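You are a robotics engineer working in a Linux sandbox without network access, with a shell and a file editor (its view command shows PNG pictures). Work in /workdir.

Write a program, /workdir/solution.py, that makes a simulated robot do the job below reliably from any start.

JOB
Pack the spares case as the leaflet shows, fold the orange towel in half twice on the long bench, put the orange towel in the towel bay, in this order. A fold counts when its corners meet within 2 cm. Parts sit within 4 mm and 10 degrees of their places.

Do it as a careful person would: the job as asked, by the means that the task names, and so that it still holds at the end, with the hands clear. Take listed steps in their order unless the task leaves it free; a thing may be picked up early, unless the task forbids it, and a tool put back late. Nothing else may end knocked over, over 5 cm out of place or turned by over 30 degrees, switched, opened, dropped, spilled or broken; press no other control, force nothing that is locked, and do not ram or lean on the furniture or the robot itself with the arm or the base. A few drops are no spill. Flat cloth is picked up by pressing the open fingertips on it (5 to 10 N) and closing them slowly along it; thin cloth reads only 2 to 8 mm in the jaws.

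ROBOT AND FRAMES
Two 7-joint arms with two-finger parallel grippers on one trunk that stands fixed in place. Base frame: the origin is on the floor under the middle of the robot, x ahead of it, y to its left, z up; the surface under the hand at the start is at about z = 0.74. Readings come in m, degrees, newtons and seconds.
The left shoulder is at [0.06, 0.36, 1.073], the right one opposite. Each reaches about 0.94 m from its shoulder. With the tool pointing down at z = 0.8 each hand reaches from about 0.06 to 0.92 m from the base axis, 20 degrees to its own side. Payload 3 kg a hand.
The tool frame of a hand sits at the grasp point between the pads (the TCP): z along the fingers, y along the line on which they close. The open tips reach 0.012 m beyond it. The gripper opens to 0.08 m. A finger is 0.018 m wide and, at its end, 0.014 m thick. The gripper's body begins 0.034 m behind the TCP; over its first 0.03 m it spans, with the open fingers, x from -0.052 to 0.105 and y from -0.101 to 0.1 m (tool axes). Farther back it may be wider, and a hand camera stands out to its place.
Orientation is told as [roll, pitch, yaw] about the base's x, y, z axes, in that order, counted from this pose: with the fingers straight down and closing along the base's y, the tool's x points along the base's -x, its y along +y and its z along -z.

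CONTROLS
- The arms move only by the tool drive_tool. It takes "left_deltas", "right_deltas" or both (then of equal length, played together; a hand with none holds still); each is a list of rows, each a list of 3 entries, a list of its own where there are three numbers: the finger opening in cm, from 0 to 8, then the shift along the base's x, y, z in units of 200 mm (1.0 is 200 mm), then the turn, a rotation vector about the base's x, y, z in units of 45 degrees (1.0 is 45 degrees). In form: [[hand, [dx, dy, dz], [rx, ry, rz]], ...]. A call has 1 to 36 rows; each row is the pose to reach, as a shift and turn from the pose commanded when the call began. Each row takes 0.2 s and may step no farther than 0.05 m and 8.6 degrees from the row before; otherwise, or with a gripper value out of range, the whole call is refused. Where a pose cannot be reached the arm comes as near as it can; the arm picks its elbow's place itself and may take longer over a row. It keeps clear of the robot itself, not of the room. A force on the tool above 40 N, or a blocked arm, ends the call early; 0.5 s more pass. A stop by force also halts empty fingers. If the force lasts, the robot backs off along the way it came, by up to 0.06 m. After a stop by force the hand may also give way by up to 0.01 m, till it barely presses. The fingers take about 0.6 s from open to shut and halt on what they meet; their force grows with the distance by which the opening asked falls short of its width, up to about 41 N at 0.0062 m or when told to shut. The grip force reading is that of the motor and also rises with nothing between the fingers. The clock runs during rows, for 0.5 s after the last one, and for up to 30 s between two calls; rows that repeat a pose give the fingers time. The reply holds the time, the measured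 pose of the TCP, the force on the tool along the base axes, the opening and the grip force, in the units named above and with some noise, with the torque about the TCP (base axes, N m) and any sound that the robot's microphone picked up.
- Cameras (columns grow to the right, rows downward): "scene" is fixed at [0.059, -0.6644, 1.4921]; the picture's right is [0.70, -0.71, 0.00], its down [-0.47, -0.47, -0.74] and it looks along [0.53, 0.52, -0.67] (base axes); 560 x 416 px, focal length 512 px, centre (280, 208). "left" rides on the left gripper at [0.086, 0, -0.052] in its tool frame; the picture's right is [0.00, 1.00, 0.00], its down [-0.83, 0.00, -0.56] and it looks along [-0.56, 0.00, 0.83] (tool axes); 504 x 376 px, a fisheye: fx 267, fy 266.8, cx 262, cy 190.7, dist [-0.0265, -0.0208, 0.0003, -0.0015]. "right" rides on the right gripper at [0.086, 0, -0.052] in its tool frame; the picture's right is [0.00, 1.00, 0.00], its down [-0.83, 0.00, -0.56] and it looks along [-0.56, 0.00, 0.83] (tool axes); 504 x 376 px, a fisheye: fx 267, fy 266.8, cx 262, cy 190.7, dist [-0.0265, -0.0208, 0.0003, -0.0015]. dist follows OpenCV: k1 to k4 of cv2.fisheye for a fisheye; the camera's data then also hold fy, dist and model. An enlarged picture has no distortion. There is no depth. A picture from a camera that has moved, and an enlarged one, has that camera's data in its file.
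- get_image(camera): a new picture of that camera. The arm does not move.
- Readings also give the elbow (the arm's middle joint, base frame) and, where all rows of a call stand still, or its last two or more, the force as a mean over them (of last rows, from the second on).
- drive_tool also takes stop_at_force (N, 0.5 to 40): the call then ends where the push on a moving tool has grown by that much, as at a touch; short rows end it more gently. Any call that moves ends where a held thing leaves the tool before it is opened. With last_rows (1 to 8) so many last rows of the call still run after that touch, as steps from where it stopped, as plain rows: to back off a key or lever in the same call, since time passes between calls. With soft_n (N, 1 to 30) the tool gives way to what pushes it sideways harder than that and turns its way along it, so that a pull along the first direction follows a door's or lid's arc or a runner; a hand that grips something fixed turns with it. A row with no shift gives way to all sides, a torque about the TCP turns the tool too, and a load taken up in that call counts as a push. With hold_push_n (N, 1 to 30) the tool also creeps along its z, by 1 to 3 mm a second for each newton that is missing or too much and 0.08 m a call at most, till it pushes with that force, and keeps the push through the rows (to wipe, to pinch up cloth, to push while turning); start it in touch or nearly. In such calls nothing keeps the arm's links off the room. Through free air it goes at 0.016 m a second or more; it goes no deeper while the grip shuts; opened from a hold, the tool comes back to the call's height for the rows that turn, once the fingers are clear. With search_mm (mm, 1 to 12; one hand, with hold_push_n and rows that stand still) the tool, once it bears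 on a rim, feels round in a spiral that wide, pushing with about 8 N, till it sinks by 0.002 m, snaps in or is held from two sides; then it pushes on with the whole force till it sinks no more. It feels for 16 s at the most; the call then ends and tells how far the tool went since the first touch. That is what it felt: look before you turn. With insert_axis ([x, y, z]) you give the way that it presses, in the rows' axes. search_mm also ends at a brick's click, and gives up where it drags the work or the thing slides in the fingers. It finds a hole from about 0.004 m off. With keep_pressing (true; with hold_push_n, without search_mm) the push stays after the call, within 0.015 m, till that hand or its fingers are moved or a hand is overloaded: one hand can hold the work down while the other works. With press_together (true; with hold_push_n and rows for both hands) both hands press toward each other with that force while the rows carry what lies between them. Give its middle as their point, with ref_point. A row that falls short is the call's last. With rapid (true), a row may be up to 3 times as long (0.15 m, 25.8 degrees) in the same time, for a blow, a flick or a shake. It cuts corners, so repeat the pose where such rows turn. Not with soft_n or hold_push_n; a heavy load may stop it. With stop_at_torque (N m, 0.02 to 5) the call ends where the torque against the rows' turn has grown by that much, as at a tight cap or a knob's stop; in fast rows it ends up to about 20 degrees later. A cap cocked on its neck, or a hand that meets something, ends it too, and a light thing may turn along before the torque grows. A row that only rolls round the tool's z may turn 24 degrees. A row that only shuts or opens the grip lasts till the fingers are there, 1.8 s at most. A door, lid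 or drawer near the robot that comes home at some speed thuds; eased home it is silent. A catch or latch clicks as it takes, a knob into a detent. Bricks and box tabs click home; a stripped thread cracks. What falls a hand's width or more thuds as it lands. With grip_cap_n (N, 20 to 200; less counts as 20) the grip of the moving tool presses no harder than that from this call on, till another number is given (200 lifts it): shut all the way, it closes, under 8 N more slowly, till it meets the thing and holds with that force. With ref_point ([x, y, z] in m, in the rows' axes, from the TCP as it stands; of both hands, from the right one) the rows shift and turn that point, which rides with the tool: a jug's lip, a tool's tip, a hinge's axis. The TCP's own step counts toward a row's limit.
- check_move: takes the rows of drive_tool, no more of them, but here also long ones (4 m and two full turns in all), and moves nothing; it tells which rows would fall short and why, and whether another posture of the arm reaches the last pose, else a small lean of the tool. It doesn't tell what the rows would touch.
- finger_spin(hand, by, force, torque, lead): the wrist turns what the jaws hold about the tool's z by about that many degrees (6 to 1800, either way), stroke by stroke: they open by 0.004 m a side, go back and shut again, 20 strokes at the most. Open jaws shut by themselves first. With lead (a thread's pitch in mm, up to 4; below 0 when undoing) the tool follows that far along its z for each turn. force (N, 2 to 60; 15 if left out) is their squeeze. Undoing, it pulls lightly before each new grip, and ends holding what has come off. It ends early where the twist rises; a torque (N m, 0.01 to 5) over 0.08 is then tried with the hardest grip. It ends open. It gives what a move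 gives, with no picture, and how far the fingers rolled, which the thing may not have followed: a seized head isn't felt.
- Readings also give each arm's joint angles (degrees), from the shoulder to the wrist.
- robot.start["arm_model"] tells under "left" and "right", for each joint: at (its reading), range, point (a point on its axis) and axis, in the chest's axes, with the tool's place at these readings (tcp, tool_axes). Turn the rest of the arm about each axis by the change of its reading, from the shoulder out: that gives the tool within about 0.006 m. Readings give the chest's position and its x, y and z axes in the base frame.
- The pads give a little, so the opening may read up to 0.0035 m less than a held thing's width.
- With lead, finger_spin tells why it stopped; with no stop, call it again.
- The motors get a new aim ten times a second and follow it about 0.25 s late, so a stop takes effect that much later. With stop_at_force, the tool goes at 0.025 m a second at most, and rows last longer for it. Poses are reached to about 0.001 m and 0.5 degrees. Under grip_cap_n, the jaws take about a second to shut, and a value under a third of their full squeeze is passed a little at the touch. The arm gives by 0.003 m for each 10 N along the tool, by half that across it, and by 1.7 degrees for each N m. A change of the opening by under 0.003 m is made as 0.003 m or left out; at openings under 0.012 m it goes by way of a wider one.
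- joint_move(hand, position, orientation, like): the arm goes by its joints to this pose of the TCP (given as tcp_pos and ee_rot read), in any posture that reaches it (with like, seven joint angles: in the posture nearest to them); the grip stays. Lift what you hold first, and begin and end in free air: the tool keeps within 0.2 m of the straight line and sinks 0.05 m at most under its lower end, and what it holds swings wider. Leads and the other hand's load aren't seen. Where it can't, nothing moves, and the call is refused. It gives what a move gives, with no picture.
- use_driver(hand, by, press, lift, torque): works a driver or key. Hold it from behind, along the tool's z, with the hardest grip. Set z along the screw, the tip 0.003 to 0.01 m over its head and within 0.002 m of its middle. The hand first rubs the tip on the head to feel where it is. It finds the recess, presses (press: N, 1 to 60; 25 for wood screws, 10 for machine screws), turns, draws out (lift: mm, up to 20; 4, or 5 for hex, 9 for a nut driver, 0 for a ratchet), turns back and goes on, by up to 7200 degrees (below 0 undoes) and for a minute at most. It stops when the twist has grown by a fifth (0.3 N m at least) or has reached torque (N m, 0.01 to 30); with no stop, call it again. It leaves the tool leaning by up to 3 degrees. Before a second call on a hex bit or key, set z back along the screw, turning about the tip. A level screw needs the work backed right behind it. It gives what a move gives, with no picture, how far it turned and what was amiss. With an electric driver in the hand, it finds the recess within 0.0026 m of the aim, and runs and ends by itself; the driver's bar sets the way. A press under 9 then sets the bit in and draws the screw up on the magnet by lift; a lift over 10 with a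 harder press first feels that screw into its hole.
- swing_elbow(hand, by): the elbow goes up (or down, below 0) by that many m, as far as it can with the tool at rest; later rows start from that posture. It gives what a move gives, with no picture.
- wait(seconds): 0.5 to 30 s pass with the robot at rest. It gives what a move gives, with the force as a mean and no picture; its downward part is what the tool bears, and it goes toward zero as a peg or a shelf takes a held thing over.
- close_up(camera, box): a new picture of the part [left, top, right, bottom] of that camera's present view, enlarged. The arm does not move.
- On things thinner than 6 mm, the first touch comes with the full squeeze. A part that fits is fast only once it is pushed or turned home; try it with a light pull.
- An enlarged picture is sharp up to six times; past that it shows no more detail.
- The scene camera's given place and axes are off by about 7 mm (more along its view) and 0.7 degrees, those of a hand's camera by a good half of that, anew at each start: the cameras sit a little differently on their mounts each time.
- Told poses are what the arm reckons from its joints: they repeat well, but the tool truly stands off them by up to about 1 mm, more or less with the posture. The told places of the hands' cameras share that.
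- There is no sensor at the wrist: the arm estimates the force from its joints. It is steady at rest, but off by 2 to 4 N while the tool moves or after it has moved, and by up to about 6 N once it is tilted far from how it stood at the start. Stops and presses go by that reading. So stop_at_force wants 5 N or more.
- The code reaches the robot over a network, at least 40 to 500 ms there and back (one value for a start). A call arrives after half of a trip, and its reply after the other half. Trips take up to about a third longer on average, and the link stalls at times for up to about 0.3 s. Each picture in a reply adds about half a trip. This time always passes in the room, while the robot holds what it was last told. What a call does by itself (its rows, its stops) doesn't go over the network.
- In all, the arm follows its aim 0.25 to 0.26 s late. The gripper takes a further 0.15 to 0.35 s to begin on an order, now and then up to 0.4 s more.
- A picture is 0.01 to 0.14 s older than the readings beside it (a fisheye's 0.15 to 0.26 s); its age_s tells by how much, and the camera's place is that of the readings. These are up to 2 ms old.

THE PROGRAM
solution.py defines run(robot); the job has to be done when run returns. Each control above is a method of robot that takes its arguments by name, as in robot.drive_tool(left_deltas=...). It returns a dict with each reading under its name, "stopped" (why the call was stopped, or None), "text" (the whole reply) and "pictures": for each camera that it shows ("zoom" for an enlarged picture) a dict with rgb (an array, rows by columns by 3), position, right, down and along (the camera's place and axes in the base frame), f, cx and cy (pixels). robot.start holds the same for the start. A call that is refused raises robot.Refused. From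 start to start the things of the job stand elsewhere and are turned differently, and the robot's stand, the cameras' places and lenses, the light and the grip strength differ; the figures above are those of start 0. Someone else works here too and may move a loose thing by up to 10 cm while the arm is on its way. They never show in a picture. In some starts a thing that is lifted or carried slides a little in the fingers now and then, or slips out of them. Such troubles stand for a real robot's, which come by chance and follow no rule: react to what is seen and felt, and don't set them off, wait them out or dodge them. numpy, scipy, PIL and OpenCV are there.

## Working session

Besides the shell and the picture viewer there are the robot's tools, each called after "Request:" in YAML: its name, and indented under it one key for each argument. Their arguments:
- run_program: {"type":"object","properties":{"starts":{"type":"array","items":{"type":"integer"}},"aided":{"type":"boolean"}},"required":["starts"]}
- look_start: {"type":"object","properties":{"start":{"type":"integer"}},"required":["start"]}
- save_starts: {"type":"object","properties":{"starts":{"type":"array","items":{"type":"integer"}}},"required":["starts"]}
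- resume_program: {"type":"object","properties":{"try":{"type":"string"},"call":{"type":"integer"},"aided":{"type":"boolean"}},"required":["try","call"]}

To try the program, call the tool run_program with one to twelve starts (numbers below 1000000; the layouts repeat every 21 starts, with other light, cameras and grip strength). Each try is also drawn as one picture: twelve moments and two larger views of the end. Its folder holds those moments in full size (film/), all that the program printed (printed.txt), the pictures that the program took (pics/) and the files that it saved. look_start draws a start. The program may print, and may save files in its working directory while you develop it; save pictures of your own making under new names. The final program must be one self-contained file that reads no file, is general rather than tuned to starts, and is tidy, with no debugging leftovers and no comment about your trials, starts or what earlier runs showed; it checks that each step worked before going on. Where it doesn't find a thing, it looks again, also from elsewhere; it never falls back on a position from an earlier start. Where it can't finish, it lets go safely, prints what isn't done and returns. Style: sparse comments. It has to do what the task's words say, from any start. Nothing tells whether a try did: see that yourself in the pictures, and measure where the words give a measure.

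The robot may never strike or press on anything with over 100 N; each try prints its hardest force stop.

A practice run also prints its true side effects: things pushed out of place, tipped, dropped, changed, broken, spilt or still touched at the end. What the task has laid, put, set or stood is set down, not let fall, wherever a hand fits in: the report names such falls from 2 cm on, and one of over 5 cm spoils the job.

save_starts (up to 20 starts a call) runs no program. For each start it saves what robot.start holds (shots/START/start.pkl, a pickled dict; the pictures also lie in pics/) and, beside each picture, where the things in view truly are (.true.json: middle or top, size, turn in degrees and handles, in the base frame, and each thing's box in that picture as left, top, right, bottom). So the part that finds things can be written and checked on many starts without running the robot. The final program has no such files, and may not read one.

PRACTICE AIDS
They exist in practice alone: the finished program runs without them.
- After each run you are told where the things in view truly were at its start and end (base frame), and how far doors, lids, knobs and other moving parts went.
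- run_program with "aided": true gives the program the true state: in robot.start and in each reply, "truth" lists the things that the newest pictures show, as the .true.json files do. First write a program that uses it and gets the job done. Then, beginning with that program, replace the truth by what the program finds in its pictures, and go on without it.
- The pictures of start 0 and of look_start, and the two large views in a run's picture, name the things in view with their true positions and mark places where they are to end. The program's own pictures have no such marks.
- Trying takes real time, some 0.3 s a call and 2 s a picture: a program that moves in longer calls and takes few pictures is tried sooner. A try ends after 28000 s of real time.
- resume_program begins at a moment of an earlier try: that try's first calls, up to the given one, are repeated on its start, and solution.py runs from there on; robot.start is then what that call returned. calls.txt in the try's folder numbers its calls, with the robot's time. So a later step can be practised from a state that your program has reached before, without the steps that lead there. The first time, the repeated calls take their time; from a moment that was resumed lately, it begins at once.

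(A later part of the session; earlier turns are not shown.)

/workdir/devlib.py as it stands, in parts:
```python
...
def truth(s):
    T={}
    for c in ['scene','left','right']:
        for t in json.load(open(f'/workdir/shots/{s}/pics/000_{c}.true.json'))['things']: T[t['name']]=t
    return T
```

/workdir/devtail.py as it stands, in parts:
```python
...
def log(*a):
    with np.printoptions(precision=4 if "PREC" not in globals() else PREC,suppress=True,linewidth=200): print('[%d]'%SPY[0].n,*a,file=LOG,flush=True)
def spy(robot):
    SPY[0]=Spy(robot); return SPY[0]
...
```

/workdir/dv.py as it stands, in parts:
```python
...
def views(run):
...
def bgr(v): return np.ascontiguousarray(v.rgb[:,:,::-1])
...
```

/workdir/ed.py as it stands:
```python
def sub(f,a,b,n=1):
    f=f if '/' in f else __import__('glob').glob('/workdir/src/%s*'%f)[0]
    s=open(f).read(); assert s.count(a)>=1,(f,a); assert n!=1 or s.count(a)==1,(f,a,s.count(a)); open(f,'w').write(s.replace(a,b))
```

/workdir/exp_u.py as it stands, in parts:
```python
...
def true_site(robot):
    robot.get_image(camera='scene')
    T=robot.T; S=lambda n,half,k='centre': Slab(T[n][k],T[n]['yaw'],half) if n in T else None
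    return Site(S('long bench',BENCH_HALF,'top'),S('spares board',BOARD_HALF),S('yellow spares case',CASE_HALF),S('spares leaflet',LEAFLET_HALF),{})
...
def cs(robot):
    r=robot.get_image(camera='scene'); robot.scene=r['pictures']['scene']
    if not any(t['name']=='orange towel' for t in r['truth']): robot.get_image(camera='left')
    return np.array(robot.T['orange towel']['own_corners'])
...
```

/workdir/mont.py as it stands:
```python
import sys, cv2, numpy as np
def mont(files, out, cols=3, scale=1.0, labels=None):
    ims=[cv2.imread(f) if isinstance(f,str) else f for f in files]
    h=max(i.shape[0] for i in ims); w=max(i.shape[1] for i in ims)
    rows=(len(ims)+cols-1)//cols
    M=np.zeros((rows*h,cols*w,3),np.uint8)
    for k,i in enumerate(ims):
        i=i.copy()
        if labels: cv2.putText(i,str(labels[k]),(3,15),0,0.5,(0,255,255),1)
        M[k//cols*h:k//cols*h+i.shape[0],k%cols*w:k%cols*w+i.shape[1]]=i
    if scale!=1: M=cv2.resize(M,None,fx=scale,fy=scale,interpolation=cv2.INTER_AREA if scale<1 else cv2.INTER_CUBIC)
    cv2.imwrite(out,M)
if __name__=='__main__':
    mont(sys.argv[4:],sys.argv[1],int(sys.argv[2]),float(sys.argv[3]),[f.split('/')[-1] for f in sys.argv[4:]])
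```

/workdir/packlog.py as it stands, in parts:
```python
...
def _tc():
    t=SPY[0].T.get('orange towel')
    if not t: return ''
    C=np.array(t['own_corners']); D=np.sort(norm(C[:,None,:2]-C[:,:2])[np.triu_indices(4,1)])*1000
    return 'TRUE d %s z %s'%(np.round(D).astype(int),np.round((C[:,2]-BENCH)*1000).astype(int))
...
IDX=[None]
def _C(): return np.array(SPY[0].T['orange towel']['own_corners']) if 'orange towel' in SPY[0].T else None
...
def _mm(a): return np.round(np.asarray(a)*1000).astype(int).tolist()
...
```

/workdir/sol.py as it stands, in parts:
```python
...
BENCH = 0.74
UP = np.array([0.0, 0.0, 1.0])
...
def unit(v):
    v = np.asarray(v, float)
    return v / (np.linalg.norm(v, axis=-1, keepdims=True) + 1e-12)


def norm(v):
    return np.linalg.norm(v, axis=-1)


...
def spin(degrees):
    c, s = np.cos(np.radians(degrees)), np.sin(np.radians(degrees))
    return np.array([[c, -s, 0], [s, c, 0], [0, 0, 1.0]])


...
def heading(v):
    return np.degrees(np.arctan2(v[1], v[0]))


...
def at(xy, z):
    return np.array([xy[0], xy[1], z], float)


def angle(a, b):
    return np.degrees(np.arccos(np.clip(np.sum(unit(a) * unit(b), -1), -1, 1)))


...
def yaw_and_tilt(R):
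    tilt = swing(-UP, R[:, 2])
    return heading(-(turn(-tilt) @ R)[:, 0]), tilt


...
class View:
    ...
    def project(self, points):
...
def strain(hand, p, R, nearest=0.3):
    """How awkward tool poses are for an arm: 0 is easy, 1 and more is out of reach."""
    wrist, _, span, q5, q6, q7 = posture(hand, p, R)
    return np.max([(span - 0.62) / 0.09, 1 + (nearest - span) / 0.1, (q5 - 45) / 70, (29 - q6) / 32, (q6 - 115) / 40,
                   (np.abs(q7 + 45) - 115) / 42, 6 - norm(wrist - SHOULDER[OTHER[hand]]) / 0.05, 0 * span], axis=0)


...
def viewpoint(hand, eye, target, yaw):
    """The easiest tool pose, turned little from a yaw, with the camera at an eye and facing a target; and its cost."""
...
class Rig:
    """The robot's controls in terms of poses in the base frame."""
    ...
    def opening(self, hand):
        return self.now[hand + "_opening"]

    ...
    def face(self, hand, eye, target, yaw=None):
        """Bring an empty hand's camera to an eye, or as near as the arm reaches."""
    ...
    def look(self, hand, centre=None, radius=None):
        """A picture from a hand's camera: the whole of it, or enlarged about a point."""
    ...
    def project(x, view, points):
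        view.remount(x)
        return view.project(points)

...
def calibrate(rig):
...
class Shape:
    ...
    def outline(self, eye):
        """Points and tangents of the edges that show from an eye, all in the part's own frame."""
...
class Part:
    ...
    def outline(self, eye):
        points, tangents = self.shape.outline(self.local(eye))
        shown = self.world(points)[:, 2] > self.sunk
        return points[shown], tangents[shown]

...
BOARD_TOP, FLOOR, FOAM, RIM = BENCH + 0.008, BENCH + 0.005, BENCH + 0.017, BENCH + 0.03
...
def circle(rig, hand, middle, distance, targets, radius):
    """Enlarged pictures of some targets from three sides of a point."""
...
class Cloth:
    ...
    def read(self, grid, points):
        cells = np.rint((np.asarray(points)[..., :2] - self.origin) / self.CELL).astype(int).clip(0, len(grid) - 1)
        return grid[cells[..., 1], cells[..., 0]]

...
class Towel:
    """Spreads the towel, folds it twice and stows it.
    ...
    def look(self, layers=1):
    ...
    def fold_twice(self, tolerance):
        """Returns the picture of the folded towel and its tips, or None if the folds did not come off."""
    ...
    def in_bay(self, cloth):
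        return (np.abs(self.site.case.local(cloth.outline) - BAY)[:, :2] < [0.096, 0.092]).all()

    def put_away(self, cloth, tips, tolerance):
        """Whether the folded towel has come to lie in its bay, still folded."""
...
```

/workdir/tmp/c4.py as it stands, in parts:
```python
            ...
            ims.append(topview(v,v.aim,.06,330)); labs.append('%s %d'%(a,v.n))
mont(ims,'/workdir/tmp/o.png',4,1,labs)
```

```bash
cd /workdir && grep -h 'STRIP\|STACK' runs/099_*/log.txt runs/100_*/log.txt runs/093_*/log.txt | cut -c1-190; ls exp_*.py | tr '\n' ' '
```

```text
[312]   STRIP est [[9, -60], [9, -50]] gap 61.2 TRUE [[4, -62], [11, -34]] A moved [[2, -5], [2, 2]] err [[-2, -1], [4, 1], [1, -17], [3, -1]]
[397]   STRIP est [[16, -7], [18, -60]] gap 60.6 TRUE [[10, -10], [13, 5]] A moved [[1, 5], [3, -7]] err [[3, -4], [9, -1], [7, -60], [3, 6]]
[274]   STRIP est [[11, -6], [17, 4]] gap 13.1 TRUE [[12, -8], [13, 10]] A moved [[-1, -3], [-2, -4]] err [[-1, -3], [-1, -1], [3, -2], [-1, 4]]
[289]   STACK est [[11, -6], [41, -8], [33, -2]] gap 41.8 41.8 TRUE [[11, -7], [51, -13], [39, -14]] gap 52.4 A'-aim [30, -5] A moved [-4, 3]
[580]   STRIP est [[29, -4], [17, 1]] gap 29.5 TRUE [[13, -6], [18, 14]] A moved [[2, 5], [-3, -9]] err [[-3, -2], [12, 0], [-1, 0], [0, 13]]
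[431]   STRIP est [[17, -5], [15, -60]] gap 60.9 TRUE [[15, -8], [21, 7]] A moved [[0, -1], [0, -11]] err [[1, -5], [3, -3], [-4, -63], [2, 5]]
[465]   STRIP est [[17, -12], [15, 0]] gap 20.6 TRUE [[17, -19], [19, 5]] A moved [[0, -1], [-3, -8]] err [[0, -11], [1, -3], [0, -2], [3, 3]]
[568]   STRIP est [[15, -8], [23, 5]] gap 17.0 TRUE [[18, -10], [22, 14]] A moved [[-1, -6], [-1, -8]] err [[2, -3], [-1, -2], [3, -3], [3, 6]]
[582]   STACK est [[15, -16], [15, -17], [16, -22]] gap 27.3 27.3 TRUE [[18, -10], [2, 8], [6, -16]] gap 24.3 A'-aim [3, -7] A moved [6, 2]
[43]   STRIP est [[10, -10], [15, -1]] gap 14.2 TRUE [[8, -15], [13, -1]] A moved [[2, -2], [-1, 1]] err [[-4, -2], [-2, 2], [2, -2], [-1, -2]]
[61]   STACK est [[19, -10], [9, 0], [3, 1]] gap 21.4 21.4 TRUE [[8, -15], [23, -13], [6, -5]] gap 26.4 A'-aim [1, 5] A moved [-2, 4]
[645]   STRIP est [[13, 0], [12, 2]] gap 15.8 TRUE [[9, 4], [12, 4]] A moved [[3, -6], [3, 1]] err [[-5, 5], [-1, 2], [0, -1], [-1, 0]]
[435]   STRIP est [[4, -6], [13, 11]] gap 13.9 TRUE [[4, -8], [14, 13]] A moved [[0, -1], [0, 1]] err [[1, -1], [1, 1], [0, 1], [1, 3]]
[447]   STACK est [[4, -7], [8, -5], [1, -15]] gap 15.5 15.5 TRUE [[4, -8], [-2, 0], [-9, -17]] gap 19.2 A'-aim [-1, -6] A moved [6, 1]
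[467]   STACK est [[4, 1], [8, 3], [22, 11]] gap 24.0 28.5 TRUE [[-15, 3], [-31, 9], [-43, -3]] gap 43.3
exp_cloth.py exp_collect.py exp_f1.py exp_f2.py exp_full.py exp_k1.py exp_l1.py exp_p1.py exp_p2.py exp_r1.py exp_s1.py exp_s2.py exp_s3.py exp_s4.py exp_s5.py exp_s6.py exp_t1.py exp_t10.py exp_t11.py exp_t12.py exp_t13.py exp_t14.py exp_t15.py exp_t16.py exp_t17.py exp_t18.py exp_t19.py exp_t2.py exp_t20.py exp_t21.py exp_t3.py exp_t30.py exp_t4.py exp_t5.py exp_t6.py exp_t7.py exp_t8.py exp_t9.py exp_u.py exp_u2.py exp_u3.py exp_u4.py exp_u5.py exp_u6.py 
```

```bash
cd /workdir && python3 - <<'E'
import json,glob
f=sorted(glob.glob('shots/0/**/*.true.json',recursive=True))[0]
d=json.load(open(f))
L=d if isinstance(d,list) else d.get('things',d)
for t in (L if isinstance(L,list) else L.values()):
    if 'towel' in json.dumps(t): print(json.dumps(t)[:900])
E
ls runs/100_start9; tail -30 runs/100_start9/printed.txt | cut -c1-600; cat exp_f2.py
```

```text
{"name": "orange towel", "centre": [0.594, -0.051, 0.761], "corners": [[0.516, -0.09, 0.758], [0.673, -0.165, 0.743], [0.685, -0.13, 0.776], [0.569, 0.047, 0.752]], "top_z": 0.815, "own_corners": [[0.564, -0.093, 0.743], [0.515, -0.004, 0.743], [0.549, 0.007, 0.78], [0.673, -0.165, 0.743]], "lies_open": 0.29, "box": [53, -14, 185, 130]}
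{"name": "towel bay", "top": [0.508, -0.318, 0.745], "size": [0.186, 0.178], "yaw": -1.0}
calls.txt
drive.txt
film
film.png
log.txt
parts.pkl
pics
printed.txt
solution.py
views.pkl
exec(open('/workdir/exp_u.py').read().split('class Strip')[0].replace('PREC=0',''))
def run(robot):
    robot=spy(robot); rig=Rig(robot); calibrate(rig); site=true_site(robot); site.towel=cs(robot); tw=Towel(rig,site)
    f=tw.fold_twice(.02)
    if f: tw.put_away(*f,.02)
    log('END towel',_tc(),'t',robot.time,'real',time.time()-T0)
```

```bash
cd /workdir && cat src/30_site.py && grep -n "class Site" -A75 src/35_survey.py; cat devtail.py; cat build.py; cat dv.py | head -60; sed -n 1,40p exp_u.py
```

```text
# ---------------------------------------------------------------- the bench and what stands on it

BENCH_HALF, BOARD_HALF, CASE_HALF, LEAFLET_HALF = (0.95, 0.399), (0.08, 0.155), (0.098, 0.176), (0.21, 0.095)
BOARD_TOP, FLOOR, FOAM, RIM = BENCH + 0.008, BENCH + 0.005, BENCH + 0.017, BENCH + 0.03
BAY, FOAM_MIDDLE, FOAM_HALF = np.array([0, 0.082, FLOOR]), np.array([0, -0.091, 0]), np.array([0.094, 0.08])


class Slab:
    """A rectangle on the bench; its own frame keeps the base frame's heights."""

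    def __init__(self, centre, yaw, half):
        self.centre, self.yaw, self.half = at(centre, 0), yaw, np.array(half)
        self.axes = spin(yaw)

    def world(self, points):
        return np.asarray(points) @ self.axes.T + self.centre

    def local(self, points):
        return (points - self.centre) @ self.axes

    def distance(self, points):
        d = np.abs(self.local(points)[..., :2]) - self.half
        return norm(np.maximum(d, 0)) + np.minimum(d.max(-1), 0)

    def corners(self, z):
        return self.world(box_corners([*-self.half, z], [*self.half, z]))

    def border(self, z, spacing=0.008):
        return self.world(rounded_box(*self.half, 0.002, spacing)[0] + z * UP)


class Site:
    """Where things are. The case's y points to its towel bay, the bench's and the leaflet's away from the robot."""

    def __init__(self, bench, board, case, leaflet, wood):
        self.bench, self.board, self.case, self.leaflet, self.wood = bench, board, case, leaflet, wood
        self.parts = {}
        self.towel = np.zeros((0, 3))

    def seat(self, shape):
        """A shape in its pocket."""
        return Part(shape, self.case.world(at(shape.pocket, FLOOR + shape.height / 2)), self.case.axes)

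    def seated(self, part):
        seat = self.seat(part.shape)
        askew = 0 if part.shape.round else 90 - abs(90 - angle(part.axes[:, 0], seat.axes[:, 0]))
        return norm(part.centre - seat.centre) < 0.005 and max(part.tilt(), askew) < 7

    def leaflet_face(self):
        return self.leaflet.world([[x, -0.095 + 0.134 * t, BENCH + 0.265 * t]
                                   for x in np.linspace(-0.21, 0.21, 22) for t in np.linspace(0, 1, 16)])

    def leaflet_hull(self):
        return self.leaflet.world([[x, y, z] for x in (-0.225, 0.225)
                                   for y, z in ((-0.105, BENCH), (0.11, BENCH), (0.04, BENCH + 0.28))])

    def obstacles(self):
        divider = [[x, -0.009, RIM] for x in np.arange(-0.09, 0.1, 0.008)]
        points = [self.case.border(RIM), self.case.border(RIM - 0.012), self.case.world(divider)]
        points += [Slab(self.board.centre, self.board.yaw, self.board.half - inset).border(BOARD_TOP) for inset in (0, 0.02)]
        if self.leaflet:
            points.append(self.leaflet_face())
        return np.concatenate(points + [part.skin() for part in self.parts.values()])

    def room(self, points):
        """The distance to the nearest thing that stands on the bench, or to its edge."""
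        slabs = [slab.distance(points) for slab in (self.board, self.case, self.leaflet) if slab]
        return np.min(slabs + [-self.bench.distance(points)], axis=0)

    def spots(self, spacing=0.015):
        """A grid of free points on the bench in front of the robot."""
        grid = np.array([[x, y, BENCH] for x in np.arange(0.3, 0.85, spacing) for y in np.arange(-0.4, 0.3, spacing)])
        return grid[self.room(grid) > 0.03]
import pickle, time, sys
class Spy:
    """dev: logs calls, keeps truth, pickles views"""
    def __init__(s,r):
        s.r=r; s.start=r.start; s.Refused=r.Refused; s.T={}; s.n=0; s.upd(r.start)
        if not all(h in (r.start.get('pictures') or {}) for h in SIDE):
            got=[s.upd(r.get_image(camera=h)) for h in SIDE]; s.n=3; s.start={**r.wait(seconds=.5),'pictures':{**got[0]['pictures'],**got[1]['pictures']}}
    def upd(s,r):
        s.time=r.get('time_s',getattr(s,'time',0))
        for t in r.get('truth') or []: s.T[t['name']]=t
        return r
    def __getattr__(s,name):
        def f(**kw):
            r=s.upd(getattr(s.r,name)(**kw)); s.n+=1
            if name=='drive_tool':
                o={k:v for k,v in kw.items() if 'deltas' not in k}
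                print(s.n,r['time_s'],round(time.time()-T0),[(h[0],len(kw[h+'_deltas']),r[h+'_tcp_pos'],r[h+'_ee_rot'],r[h+'_wrist_force'],r[h+'_opening'],r[h+'_grip_force'],r[h+'_joint angles']) for h in SIDE if h+'_deltas' in kw],o,r['stopped'] or '',[l for l in r['text'].split('\n') if 'sound' in l or 'short' in l or 'heard' in l] or '',file=CALLS,flush=True)
            return r
        return f
CALLS=open('drive.txt','w'); LOG=open('log.txt','w'); VIEWS=open('views.pkl','wb'); SPY=[None]; T0=time.time()
def log(*a):
    with np.printoptions(precision=4 if "PREC" not in globals() else PREC,suppress=True,linewidth=200): print('[%d]'%SPY[0].n,*a,file=LOG,flush=True)
def spy(robot):
    SPY[0]=Spy(robot); return SPY[0]
_look=Rig.look
def _look2(self,hand,centre=None,radius=None,*a,**k):
    v=_look(self,hand,centre,radius,*a,**k); d=dict(v.data); d['rgb']=cv2.imencode('.jpg',v.rgb,[1,97,cv2.IMWRITE_JPEG_SAMPLING_FACTOR,cv2.IMWRITE_JPEG_SAMPLING_FACTOR_444])[1]
    v.n=SPY[0].n
    pickle.dump(dict(n=v.n,data=d,hand=hand,tool=v.tool,opening=v.opening,mount=self.mount[hand].copy(),centre=centre,radius=radius,truth=dict(SPY[0].T),by=sys._getframe(1).f_code.co_name),VIEWS); VIEWS.flush()
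    return v
Rig.look=_look2
import sys,glob
def build(tail=None,out='/workdir/solution.py'):
    s='\n\n'.join(open(f).read().strip('\n')+'\n' for f in sorted(glob.glob('/workdir/src/*.py')))
    open('/workdir/sol.py','w').write(s)
    if tail: s+='\n\n'+open('/workdir/devtail.py').read()+'\n\n'+open('/workdir/packlog.py').read()+'\n\n'+open(tail).read()
    open(out,'w').write(s)
if __name__=='__main__':
    if len(sys.argv)>1 and sys.argv[1]=='lib': build(None,'/dev/null')
    else: build(sys.argv[1] if len(sys.argv)>1 else None)
import pickle, glob, cv2, numpy as np
from mont import mont
import sol
def folder(run): return run if run.startswith('/') else sorted(glob.glob('/workdir/runs/'+run+'*'),key=len)[0]
def views(run):
    run=folder(run)
    out=[]; f=open(run+'/views.pkl','rb')
    while True:
        try: r=pickle.load(f)
        except EOFError: break
        d=r['data']; d['rgb']=cv2.imdecode(d['rgb'],1); v=sol.View(d,r['mount'])
        v.mount=r['mount']; v.hand,v.tool,v.opening,v.n,v.truth,v.by,v.aim,v.radius=r['hand'],r['tool'],r['opening'],r['n'],r['truth'],r['by'],r['centre'],r['radius']
        out.append(v)
    return out
def bgr(v): return np.ascontiguousarray(v.rgb[:,:,::-1])
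def shape_of(name): return [s for s in sol.SHAPES if name.endswith(s.name)][0]
def overlay(part,v,size=200,half=None,draw=True):
    d=sol.norm(v.eye-part.centre); half=half or max(part.shape.height/2,part.shape.radius)*1.25+.004; h=v.focal[0]*half/d
    u=v.project(part.centre); k=size/2/h
    im=cv2.warpAffine(bgr(v),np.array([[k,0,size/2-k*u[0]],[0,k,size/2-k*u[1]]]),(size,size),flags=cv2.INTER_CUBIC)
    if draw:
      P,_=part.outline(v.eye)
      for q in (v.project(part.world(P))-u)*k+size/2: cv2.circle(im,(int(q[0]*16),int(q[1]*16)),10,(0,255,0) if part.shape.key!='green' else (0,0,255),-1,cv2.LINE_AA,4)
    return im
def calibrated(s,run='010'):
    V=views(f'/workdir/runs/{run}_start{s}')
    for h,ks in (('left',(2,4,6)),('right',(3,5,7))):
        m,_=sol.fit_mount([V[k] for k in ks])
        for v in V:
            if v.hand==h: v.remount(m); sol.hide_hand(v); v.mount=m
    return V
def topview(v,P=None,half=.24,size=300,marks=True):
    P=v.aim if P is None else P; g=np.linspace(half,-half,size); X,Y=np.meshgrid(P[0]+g,P[1]+g,indexing='ij')
    im=np.ascontiguousarray(v.sample(bgr(v),v.project(np.dstack([X,Y,0*X+.746]))))
    if marks and 'orange towel' in v.truth:
        for k,c in enumerate(v.truth['orange towel']['own_corners']):
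            q=v.eye+(c-v.eye)*(v.eye[2]-.746)/(v.eye[2]-c[2]); cv2.circle(im,(int((P[1]+half-q[1])/2/half*size),int((P[0]+half-q[0])/2/half*size)),3,(0,255,0) if c[2]<.746 else (255,0,0),1)
    return im
def clothpic(c,v,size=400,half=.24):
    im=topview(v,c.centre,half,size); P=c.centre
    px=lambda q: (int((P[1]+half-q[1])/2/half*size),int((P[0]+half-q[0])/2/half*size))
    g=np.linspace(half,-half,size); X,Y=np.meshgrid(P[0]+g,P[1]+g,indexing='ij'); W=np.dstack([X,Y])
    H=cv2.applyColorMap(np.uint8((c.read(c.height,W)/.03).clip(0,1)*255),cv2.COLORMAP_JET)*c.read(c.mask,W)[...,None]
    for k in c.corners:
        for w,l in zip(k.ways,k.lengths): cv2.line(H,px(k.point),px(k.point+w*l),(255,255,255) if k.score>.3 else (110,110,110),1)
        cv2.putText(H,'%.2f'%k.score,px(k.point-.014*(k.ways[0]+k.ways[1])+[0,.02,0]),0,.4,(255,255,255),1)
    cv2.putText(H,'%s'%c.whole,(3,12),0,.4,(255,255,255),1)
    return np.hstack([im,H])
def cloths(run,by='look'):
    V=[v for v in views(run) if v.by==by]
    for v in V: sol.hide_hand(v)
    return [(sol.Cloth(V[i:i+3],V[i].aim,.0042*{.24:1,.27:1,.2:2}.get(V[i].radius,4)),V[i+2]) for i in range(0,len(V)-2,3)]
def tsite(T):
    S=lambda n,half,k='centre': sol.Slab(T[n][k],T[n]['yaw'],half) if n in T else None
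    return sol.Site(S('long bench',sol.BENCH_HALF,'top'),S('spares board',sol.BOARD_HALF),S('yellow spares case',sol.CASE_HALF),S('spares leaflet',sol.LEAFLET_HALF),{})

def surveyed(run):
    V=views(run); M={}
    for h in sol.SIDE:
        M[h],sup=sol.fit_mount([v for v in V[:6] if v.hand==h])
import os
PREC=0
def nextpar():
    Q=eval(open('/workdir/tmp/queue.txt').read())
    for i,q in enumerate(Q):
        try: os.mkdir('/workdir/tmp/q/%d'%i); return q
        except FileExistsError: pass
def true_site(robot):
    robot.get_image(camera='scene')
    T=robot.T; S=lambda n,half,k='centre': Slab(T[n][k],T[n]['yaw'],half) if n in T else None
    return Site(S('long bench',BENCH_HALF,'top'),S('spares board',BOARD_HALF),S('yellow spares case',CASE_HALF),S('spares leaflet',LEAFLET_HALF),{})
def shot(robot,P,half=55):
    u,v=View(robot.scene).project(P).astype(int).tolist()
    z=robot.close_up(camera='scene',box=[u-half,v-half,u+half,v+half])['pictures']['zoom']; cv2.imwrite('s%03d.jpg'%robot.n,z['rgb'][:,:,::-1])
def cs(robot):
    r=robot.get_image(camera='scene'); robot.scene=r['pictures']['scene']
    if not any(t['name']=='orange towel' for t in r['truth']): robot.get_image(camera='left')
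    return np.array(robot.T['orange towel']['own_corners'])
class Strip:
    """truth: frame with x along way (toward the stationary end), y toward the open side"""
    def __init__(s,robot,toward_robot=True):
        s.robot=robot; C=cs(robot); o=np.argsort(C[:,0]*(1 if toward_robot else -1)); st,mv=o[:2],o[2:]
        st=st[np.argsort(C[st,2])]; mv=mv[np.argsort(-C[mv,2])]; s.order=np.r_[st,mv]
        s.way=unit((C[st].mean(0)-C[mv].mean(0))*[1,1,0]); s.side=np.cross(UP,s.way); s.side*=np.sign((C.mean(0)-robot.T['orange towel']['centre'])@s.side)
        s.o=at(C[st[0]],BENCH); s.F=np.array([s.way,s.side,UP]).T
    def st(s,tag,rig=None,pic=False,at_=-.08):
        C=cs(s.robot)[s.order]; Q=(C-s.o)@s.F*1000
        log(tag,' '.join('(%d %d %d)'%tuple(np.round(q)) for q in Q),'MAX %d'%norm(Q[:,None,:2]-Q[:,:2]).max(),rig and [rig.opening(h) for h in SIDE])
        if pic: shot(s.robot,s.o+at_*s.way-.06*s.side+.02*UP,65)
        return C
def shift_top(tw,S,C,q):
    rig=tw.rig; way,side=S.way,S.side; a,b=at(C[1],BENCH),at(C[2],BENCH)
    spots=[a-q['inset']*way-q['deep']*side,b+q['inset']*way-q['deep']*side]
    poses,_,_=tw.pinch_poses([(spots[0],-way),(spots[1],way)],q['sw'])
    tw.pinch(poses,q['sw'],.012,q['spress'],0,-side); S.st(' top pinched',rig)
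    P0={h:rig.pose(h) for h in SIDE}; h=q['lift']
    stops=[(0,h-.025,-.008),(q['s'],h-.025,-.008),(q['s'],q['low']-.025,0)]
    rig.move_both({k:[(p+s*way+z*UP+y*side,poses[k][1]) for s,z,y in stops] for k,(p,R) in P0.items()},pace=.4,rest=1); S.st(' top laid',rig,q.get('pics'),-.137)
    tw.let_flop({k:(rig.pose(k)[0],poses[k][1]) for k in SIDE},side,.044); return S.st('shifted',rig)
def end_poses(middle,way,span,roll):
```

```bash
cd /workdir && cat > lowtail.py <<'E'
def low_views(s,cloth,ways,level,wanted):
    rig=s.rig; hand=cloth.views[0].hand; out=unit(ways.sum(0))
    floor=FLOOR if s.in_bay(cloth) else BENCH
    spot=at(cloth.outline[(cloth.outline@out).argmax()],floor); near=s.obstacles-spot; done=[]
    for aside in wanted:
        for rise in (25,32,40,48,55):
            ray=unit(spin(aside)@out+np.tan(np.radians(rise))*UP)
            clear=norm(near-np.maximum(near@ray,0)[:,None]*ray).min(); eye=spot+max(.22,.115/ray[2])*ray
            pose,cost=viewpoint(hand,eye,spot,yaw_and_tilt(rig.pose(hand)[1])[0])
            if clear>.006 and strain(hand,*pose)<.85 and s.cost(hand,pose[0][None],pose[1][None],.08)[0]<.85:
                rig.face(hand,eye,spot); v=rig.look(hand,spot+.01*UP-.008*out,.055); done.append((v.n,aside,rise)); break
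    log('  LOW',hand,round(heading(out)),np.round(spot,3),done)
_ct=Towel.corner_tips
def _ct2(s,cloth,ways,level):
    r=_ct(s,cloth,ways,level)
    low_views(s,cloth,ways,level,(-40,0,40) if level>.012 else (0,))
    return r
Towel.corner_tips=_ct2
E
cat > exp_f3.py <<'E'
exec(open('/workdir/exp_u.py').read().split('class Strip')[0].replace('PREC=0',''))
exec(open('/workdir/lowtail.py').read())
def run(robot):
    import resource
    robot=spy(robot); rig=Rig(robot); calibrate(rig); site=true_site(robot); site.towel=cs(robot); tw=Towel(rig,site)
    _g=Towel.gap; tw.draw_out=lambda *a: None
    f=tw.fold_twice(.03)
    if f: tw.put_away(*f,.03)
    log('END towel',_tc(),'t',robot.time,'real',time.time()-T0,'rss',resource.getrusage(0).ru_maxrss)
E
python3 - <<'E'
from ed import sub
sub('70','LAG, SKEW = 0.022, 0.01','LAG, SKEW = 0.023, 0.009')
sub('70','np.array([0, -0.004]), np.array([0.004, -0.002])','np.array([0, -0.002]), np.array([0.004, -0.002])')
E
python3 build.py exp_f3.py
```

```text
(no output)
```

Request:
resume_program:
  try: "042_start9"
  call: 109
  aided: true

```text
start 9: the program crashed; ended at 357 s after 48 calls; force stops 1, the hardest at 40 N; side effects: none; picture: runs/101_start9/film.png
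truly, at the start (base frame, m): yellow spares case middle [0.558, -0.391, 0.755], turned 151.0 degrees; green grease pot middle [0.566, 0.243, 0.764], turned -78.0 degrees; orange seal pot middle [0.381, 0.262, 0.768], turned 109.0 degrees; blue line spool middle [0.468, 0.208, 0.758], turned 162.0 degrees; teal defog bottle middle [0.602, 0.368, 0.782], turned -58.0 degrees; marker beacon middle [0.501, 0.358, 0.779], turned -4.0 degrees; black valve stopper middle [0.367, 0.369, 0.763], turned -6.0 degrees; brass valve insert middle [0.429, 0.359, 0.76], turned 31.0 degrees; pink mouthpiece middle [0.636, 0.189, 0.751], turned -3.0 degrees; purple torch battery middle [0.614, 0.323, 0.78], turned -50.0 degrees; inflator nipple middle [0.319, 0.325, 0.748], turned 18.0 degrees; orange towel middle [0.592, 0.026, 0.762], its own corners [[0.563, -0.016, 0.743], [0.512, 0.073, 0.743], [0.547, 0.085, 0.785], [0.673, -0.084, 0.743]], 29% lying open; long bench top [0.699, -0.54, 0.74], turned -90.0 degrees; towel bay top [0.519, -0.463, 0.745], turned 151.0 degrees; spares board middle [0.498, 0.3, 0.748], turned -90.0 degrees
truly, at the end (base frame, m): yellow spares case middle [0.558, -0.391, 0.755], turned 151.0 degrees; green grease pot middle [0.566, 0.243, 0.764], turned -78.0 degrees; orange seal pot middle [0.381, 0.262, 0.768], turned 109.0 degrees; blue line spool middle [0.468, 0.208, 0.758], turned 162.0 degrees; teal defog bottle middle [0.602, 0.368, 0.782], turned -58.0 degrees; marker beacon middle [0.501, 0.358, 0.779], turned -4.0 degrees; black valve stopper middle [0.367, 0.369, 0.763], turned -6.0 degrees; brass valve insert middle [0.429, 0.359, 0.76], turned 31.0 degrees; pink mouthpiece middle [0.636, 0.189, 0.751], turned -3.0 degrees;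 purple torch battery middle [0.614, 0.323, 0.78], turned -50.0 degrees; inflator nipple middle [0.319, 0.325, 0.748], turned 18.0 degrees; orange towel middle [0.539, 0.008, 0.747], its own corners [[0.485, 0.149, 0.748], [0.469, 0.143, 0.746], [0.47, -0.13, 0.743], [0.477, -0.122, 0.754]], 53% lying open; long bench top [0.699, -0.54, 0.74], turned -90.0 degrees; towel bay top [0.519, -0.463, 0.745], turned 151.0 degrees
Traceback (most recent call last):
  File "solution.py", line 2921, in run
    f=tw.fold_twice(.03)
  File "solution.py", line 2830, in g
    try: r=f(*a,**k)
           ~^^^^^^^^
  File "solution.py", line 2658, in fold_twice
    strip = self.strip_tips(cloth, lower @ self.ways.T)
  File "solution.py", line 2830, in g
    try: r=f(*a,**k)
           ~^^^^^^^^
  File "solution.py", line 2616, in strip_tips
    top, rim = self.corner_tips(cloth, self.ways * np.c_[sign], 1.5 * LAYER)
               ~~~~~~~~~~~~~~~~^^^^^^^^^^^^^^^^^^^^^^^^^^^^^^^^^^^^^^^^^^^^^
  File "<string>", line 16, in _ct2
  File "<string>", line 11, in low_views
  File "solution.py", line 432, in face
    raise Trouble(f"a move was cut short ({stopped})")
<run_path>.Trouble: a move was cut short (stopped in row 10 (right hand): the force on the tool passed its limit at 40 N (the readings are from after the stop); the commanded pose is now the measured one)
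```

```bash
cd /workdir; cat runs/101_start9/log.txt | cut -c1-200
```

```text
[15] HOME (array([ 0.54 , -0.004,  0.74 ]), np.float64(90.0))
[22] LOOK 1 t=285 [0.606 0.006] sides [274 276 270 276] stray 5 TRUE d [267 270 272 277 382 386] z [6 4 5 5]
[22]   plan cost 0.87 way -180 end 91
[22]   FLAT sil-true [[2, 0], [1, 0]]
[24]   unwind left True [ 32  36 -21  92  15  58 -84] -> [  9  34   6  92  -4  57 -73] 1.7s
[25]   unwind right True [ 26  35 -12  91   9  58 -80] -> [ 14  35   2  91  -1  58 -74] 1.4s
[28]   lift True [('l', [0.718, 0.116], 0.0043), ('r', [0.719, -0.103], 0.0046)]
[33]   unwind left True [ 101   23 -142  141   17   59  -52] -> [-39 -18   1 142   0  57 -38] 6.1s
[39] LOOK 2 t=327 [0.54  0.008] sides [278 134 280 139] stray 7 TRUE d [ 11  17 265 271 273 279] z [ 8  6  3 14]
[41]   in_bay False
[44]   LOW right 136 [0.472 0.139 0.74 ] [(44, 0, 32)]
[47]   in_bay False
[48] TROUBLE in strip_tips : a move was cut short (stopped in row 10 (right hand): the force on the tool passed its limit at 40 N (the readings are from after the stop); the commanded pose is now the 
[48] TROUBLE in fold_twice : a move was cut short (stopped in row 10 (right hand): the force on the tool passed its limit at 40 N (the readings are from after the stop); the commanded pose is now the 
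```

```bash
cd /workdir && tail -8 runs/101_start9/drive.txt | cut -c1-420; cat > tmp/lv.py <<'E'
import sys; sys.path.insert(0,'/workdir')
from dv import *
from sol import *
ims=[]
for run in sys.argv[1:]:
    run,_,ns=run.partition(':'); ns=[int(n) for n in ns.split(',') if n]
    for v in views(run):
        if (v.n in ns) if ns else v.by in ('low_views','corner_tips','low_tip'):
            im=bgr(v); k=400/im.shape[0]; im=cv2.resize(im,None,fx=k,fy=k,interpolation=cv2.INTER_AREA)
            for c in v.truth.get('orange towel',{}).get('own_corners',[]):
                u=(v.project(np.array(c))+.5)*k
                if abs(u).max()<2000: cv2.circle(im,(int(u[0]),int(u[1])),3,(0,255,0) if c[2]<.746 else (255,0,0),1)
            cv2.putText(im,'%s %d e%.0f'%(run[:11],v.n,90-angle(v.eye-v.aim,UP)),(3,14),0,.5,(255,255,255),1)
            ims.append(im[:400,:400])
while len(ims)%4: ims.append(0*ims[0])
cv2.imwrite('/workdir/tmp/o.png',np.vstack([np.hstack(ims[i:i+4]) for i in range(0,len(ims),4)]))
E
python3 tmp/lv.py 101_start9
```

```text
36 324.6 97 [('r', 11, [0.4643, 0.0084, 1.0219], [-7.4, 12.2, 24.7], [1.2, 1.2, 0.0], 0.0799, 0.0, [100.3, 20.8, -62.6, 109.8, 14.3, 74.7, 6.1])] {}  
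38 327.0 99 [('r', 6, [0.5591, 0.0144, 1.0024], [0.6, 29.0, 30.4], [0.3, -0.4, 1.0], 0.0799, 0.1, [65.4, 46.1, -46.2, 70.8, 28.2, 104.7, -9.5])] {}  
40 331.3 105 [('r', 9, [0.5184, 0.1238, 0.9081], [0.0, 34.0, -15.0], [-1.3, -0.3, 0.9], 0.0799, 0.0, [67.3, 52.7, -43.3, 75.3, 55.8, 94.5, 32.4])] {}  
42 339.9 111 [('r', 36, [0.395, 0.1779, 0.8385], [33.7, 3.4, -99.5], [0.8, -1.5, -1.8], 0.0799, 0.1, [98.9, 39.0, -38.5, 116.4, -24.4, 22.8, -168.4])] {}  
43 341.7 112 [('r', 5, [0.3838, 0.1827, 0.8329], [38.1, -11.3, -81.1], [1.8, 0.3, -0.7], 0.0799, 0.0, [100.8, 40.3, -38.7, 115.4, -35.7, 25.1, -179.6])] {}  
45 350.1 118 [('r', 36, [0.462, -0.0746, 0.9061], [21.1, -10.8, 16.4], [-0.5, -0.5, -0.7], 0.0799, 0.0, [82.2, 6.0, -46.1, 144.1, 57.0, 24.5, -32.8])] {}  
46 353.7 122 [('r', 14, [0.4892, -0.1653, 0.9079], [0.0, 34.0, -74.8], [0.2, 1.1, -2.5], 0.0799, 0.0, [74.3, 10.6, -59.0, 139.1, 58.5, 53.3, 46.4])] {}  
48 356.8 125 [('r', 11, [0.395, -0.2634, 0.8126], [72.0, 39.0, -24.9], [-1.5, -0.1, -1.0], 0.0799, 0.2, [37.1, 36.0, -46.7, 154.2, 99.5, 101.2, -46.1])] {} stopped in row 10 (right hand): the force on the tool passed its limit at 40 N (the readings are from after the stop); the commanded pose is now the measured one 
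```

View /workdir/tmp/o.png

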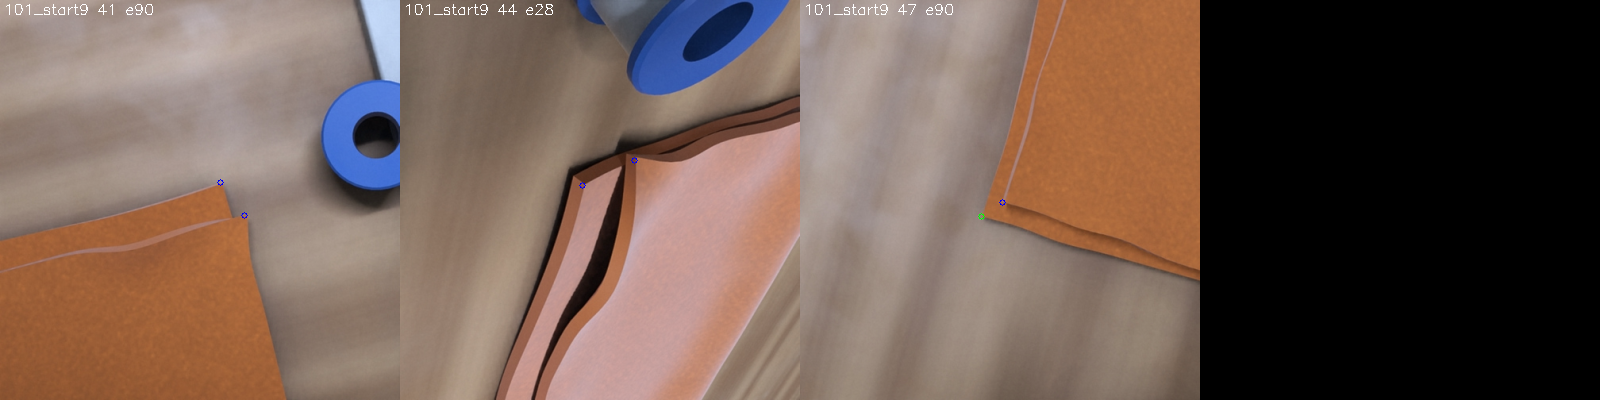

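```bash
cd /workdir && cat >> packlog.py <<'E'
PHASE=[None]
_to=Towel.turn_over
def _to2(s,nip,arcs):
    C=_C()
    if C is not None and IDX[0]:
        PHASE[0]=s,C; h,(p,R)=list(arcs.items())[0]
        log('  ARC',[h[0] for h in arcs],'camera v %.0f'%(R[0][:,0]@s.ways[1]),'pitch %.0f'%(90-angle(R[0][:,0],UP)),'roll %.0f'%angle(R[0][:,1],R[-1][:,1]))
    try: return _to(s,nip,arcs)
    finally: PHASE[0]=None
Towel.turn_over=_to2
_drv3=Rig.drive
def _drv4(s,rows,**o):
    r=_drv3(s,rows,**o)
    if PHASE[0] and len(rows)==1:
        tw,C0=PHASE[0]; k=IDX[0][0]; D=(_C()-C0)[k]@tw.ways.T; h=list(rows)[0]; T=(_C()[k]-s.pose(h)[0])@tw.ways.T
        f=sys._getframe(2).f_code.co_name
        if s.pose(h)[0][2]<.88: log('    ph',f[:9],'A',_mm(D[0]),'B',_mm(D[1]),"| tcp->B'",_mm(T[2]),"A'",_mm(T[3]),'z',_mm(_C()[k][:,2]-BENCH),'g %.1f'%(s.opening(h)*1000),'tcp z %.0f'%((s.pose(h)[0][2]-BENCH)*1000),(r or '')[:30])
    return r
Rig.drive=_drv4
E
cat > exp_f3.py <<'E'
exec(open('/workdir/exp_u.py').read().split('class Strip')[0].replace('PREC=0',''))
_mb=Rig.move_both
def _mb2(s,stops,*a,**k):
    if PHASE[0] and len(stops)==1 and len(list(stops.values())[0])==6:
        (h,P),=stops.items()
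        for q in P: r=_mb(s,{h:[q]},*a,**k)
        return r
    return _mb(s,stops,*a,**k)
Rig.move_both=_mb2
def run(robot):
    import resource
    robot=spy(robot); rig=Rig(robot); calibrate(rig); site=true_site(robot); site.towel=cs(robot); tw=Towel(rig,site)
    _g=Towel.gap; tw.draw_out=lambda *a: None
    f=tw.fold_twice(.03)
    if f: tw.put_away(*f,.03)
    log('END towel',_tc(),'t',robot.time,'real',time.time()-T0,'rss',resource.getrusage(0).ru_maxrss)
E
python3 build.py exp_f3.py
```

```text
(no output)
```

Request:
resume_program:
  try: "042_start9"
  call: 109
  aided: true

```text
start 9: the program ran to its end; ended at 432 s after 82 calls; force stops 0; side effects: none; picture: runs/102_start9/film.png
truly, at the start (base frame, m): yellow spares case middle [0.558, -0.391, 0.755], turned 151.0 degrees; green grease pot middle [0.566, 0.243, 0.764], turned -78.0 degrees; orange seal pot middle [0.381, 0.262, 0.768], turned 109.0 degrees; blue line spool middle [0.468, 0.208, 0.758], turned 162.0 degrees; teal defog bottle middle [0.602, 0.368, 0.782], turned -58.0 degrees; marker beacon middle [0.501, 0.358, 0.779], turned -4.0 degrees; black valve stopper middle [0.367, 0.369, 0.763], turned -6.0 degrees; brass valve insert middle [0.429, 0.359, 0.76], turned 31.0 degrees; pink mouthpiece middle [0.636, 0.189, 0.751], turned -3.0 degrees; purple torch battery middle [0.614, 0.323, 0.78], turned -50.0 degrees; inflator nipple middle [0.319, 0.325, 0.748], turned 18.0 degrees; orange towel middle [0.592, 0.026, 0.762], its own corners [[0.563, -0.016, 0.743], [0.512, 0.073, 0.743], [0.547, 0.085, 0.785], [0.673, -0.084, 0.743]], 29% lying open; long bench top [0.699, -0.54, 0.74], turned -90.0 degrees; towel bay top [0.519, -0.463, 0.745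], turned 151.0 degrees; spares board middle [0.498, 0.3, 0.748], turned -90.0 degrees
truly, at the end (base frame, m): yellow spares case middle [0.558, -0.391, 0.755], turned 151.0 degrees; green grease pot middle [0.566, 0.243, 0.764], turned -78.0 degrees; orange seal pot middle [0.381, 0.262, 0.768], turned 109.0 degrees; blue line spool middle [0.468, 0.208, 0.758], turned 162.0 degrees; teal defog bottle middle [0.602, 0.368, 0.782], turned -58.0 degrees; marker beacon middle [0.501, 0.358, 0.779], turned -4.0 degrees; black valve stopper middle [0.367, 0.369, 0.763], turned -6.0 degrees; brass valve insert middle [0.429, 0.359, 0.76], turned 31.0 degrees; pink mouthpiece middle [0.636, 0.189, 0.751], turned -3.0 degrees; purple torch battery middle [0.614, 0.323, 0.78], turned -50.0 degrees; inflator nipple middle [0.319, 0.325, 0.748], turned 18.0 degrees; orange towel middle [0.523, -0.469, 0.762], its own corners [[0.498, -0.396, 0.754], [0.487, -0.388, 0.748], [0.489, -0.384, 0.759], [0.511, -0.38, 0.753]], 26% lying open; long bench top [0.699, -0.54, 0.74], turned -90.0 degrees; towel bay top [0.519, -0.463, 0.745], turned 151.0 degrees
```

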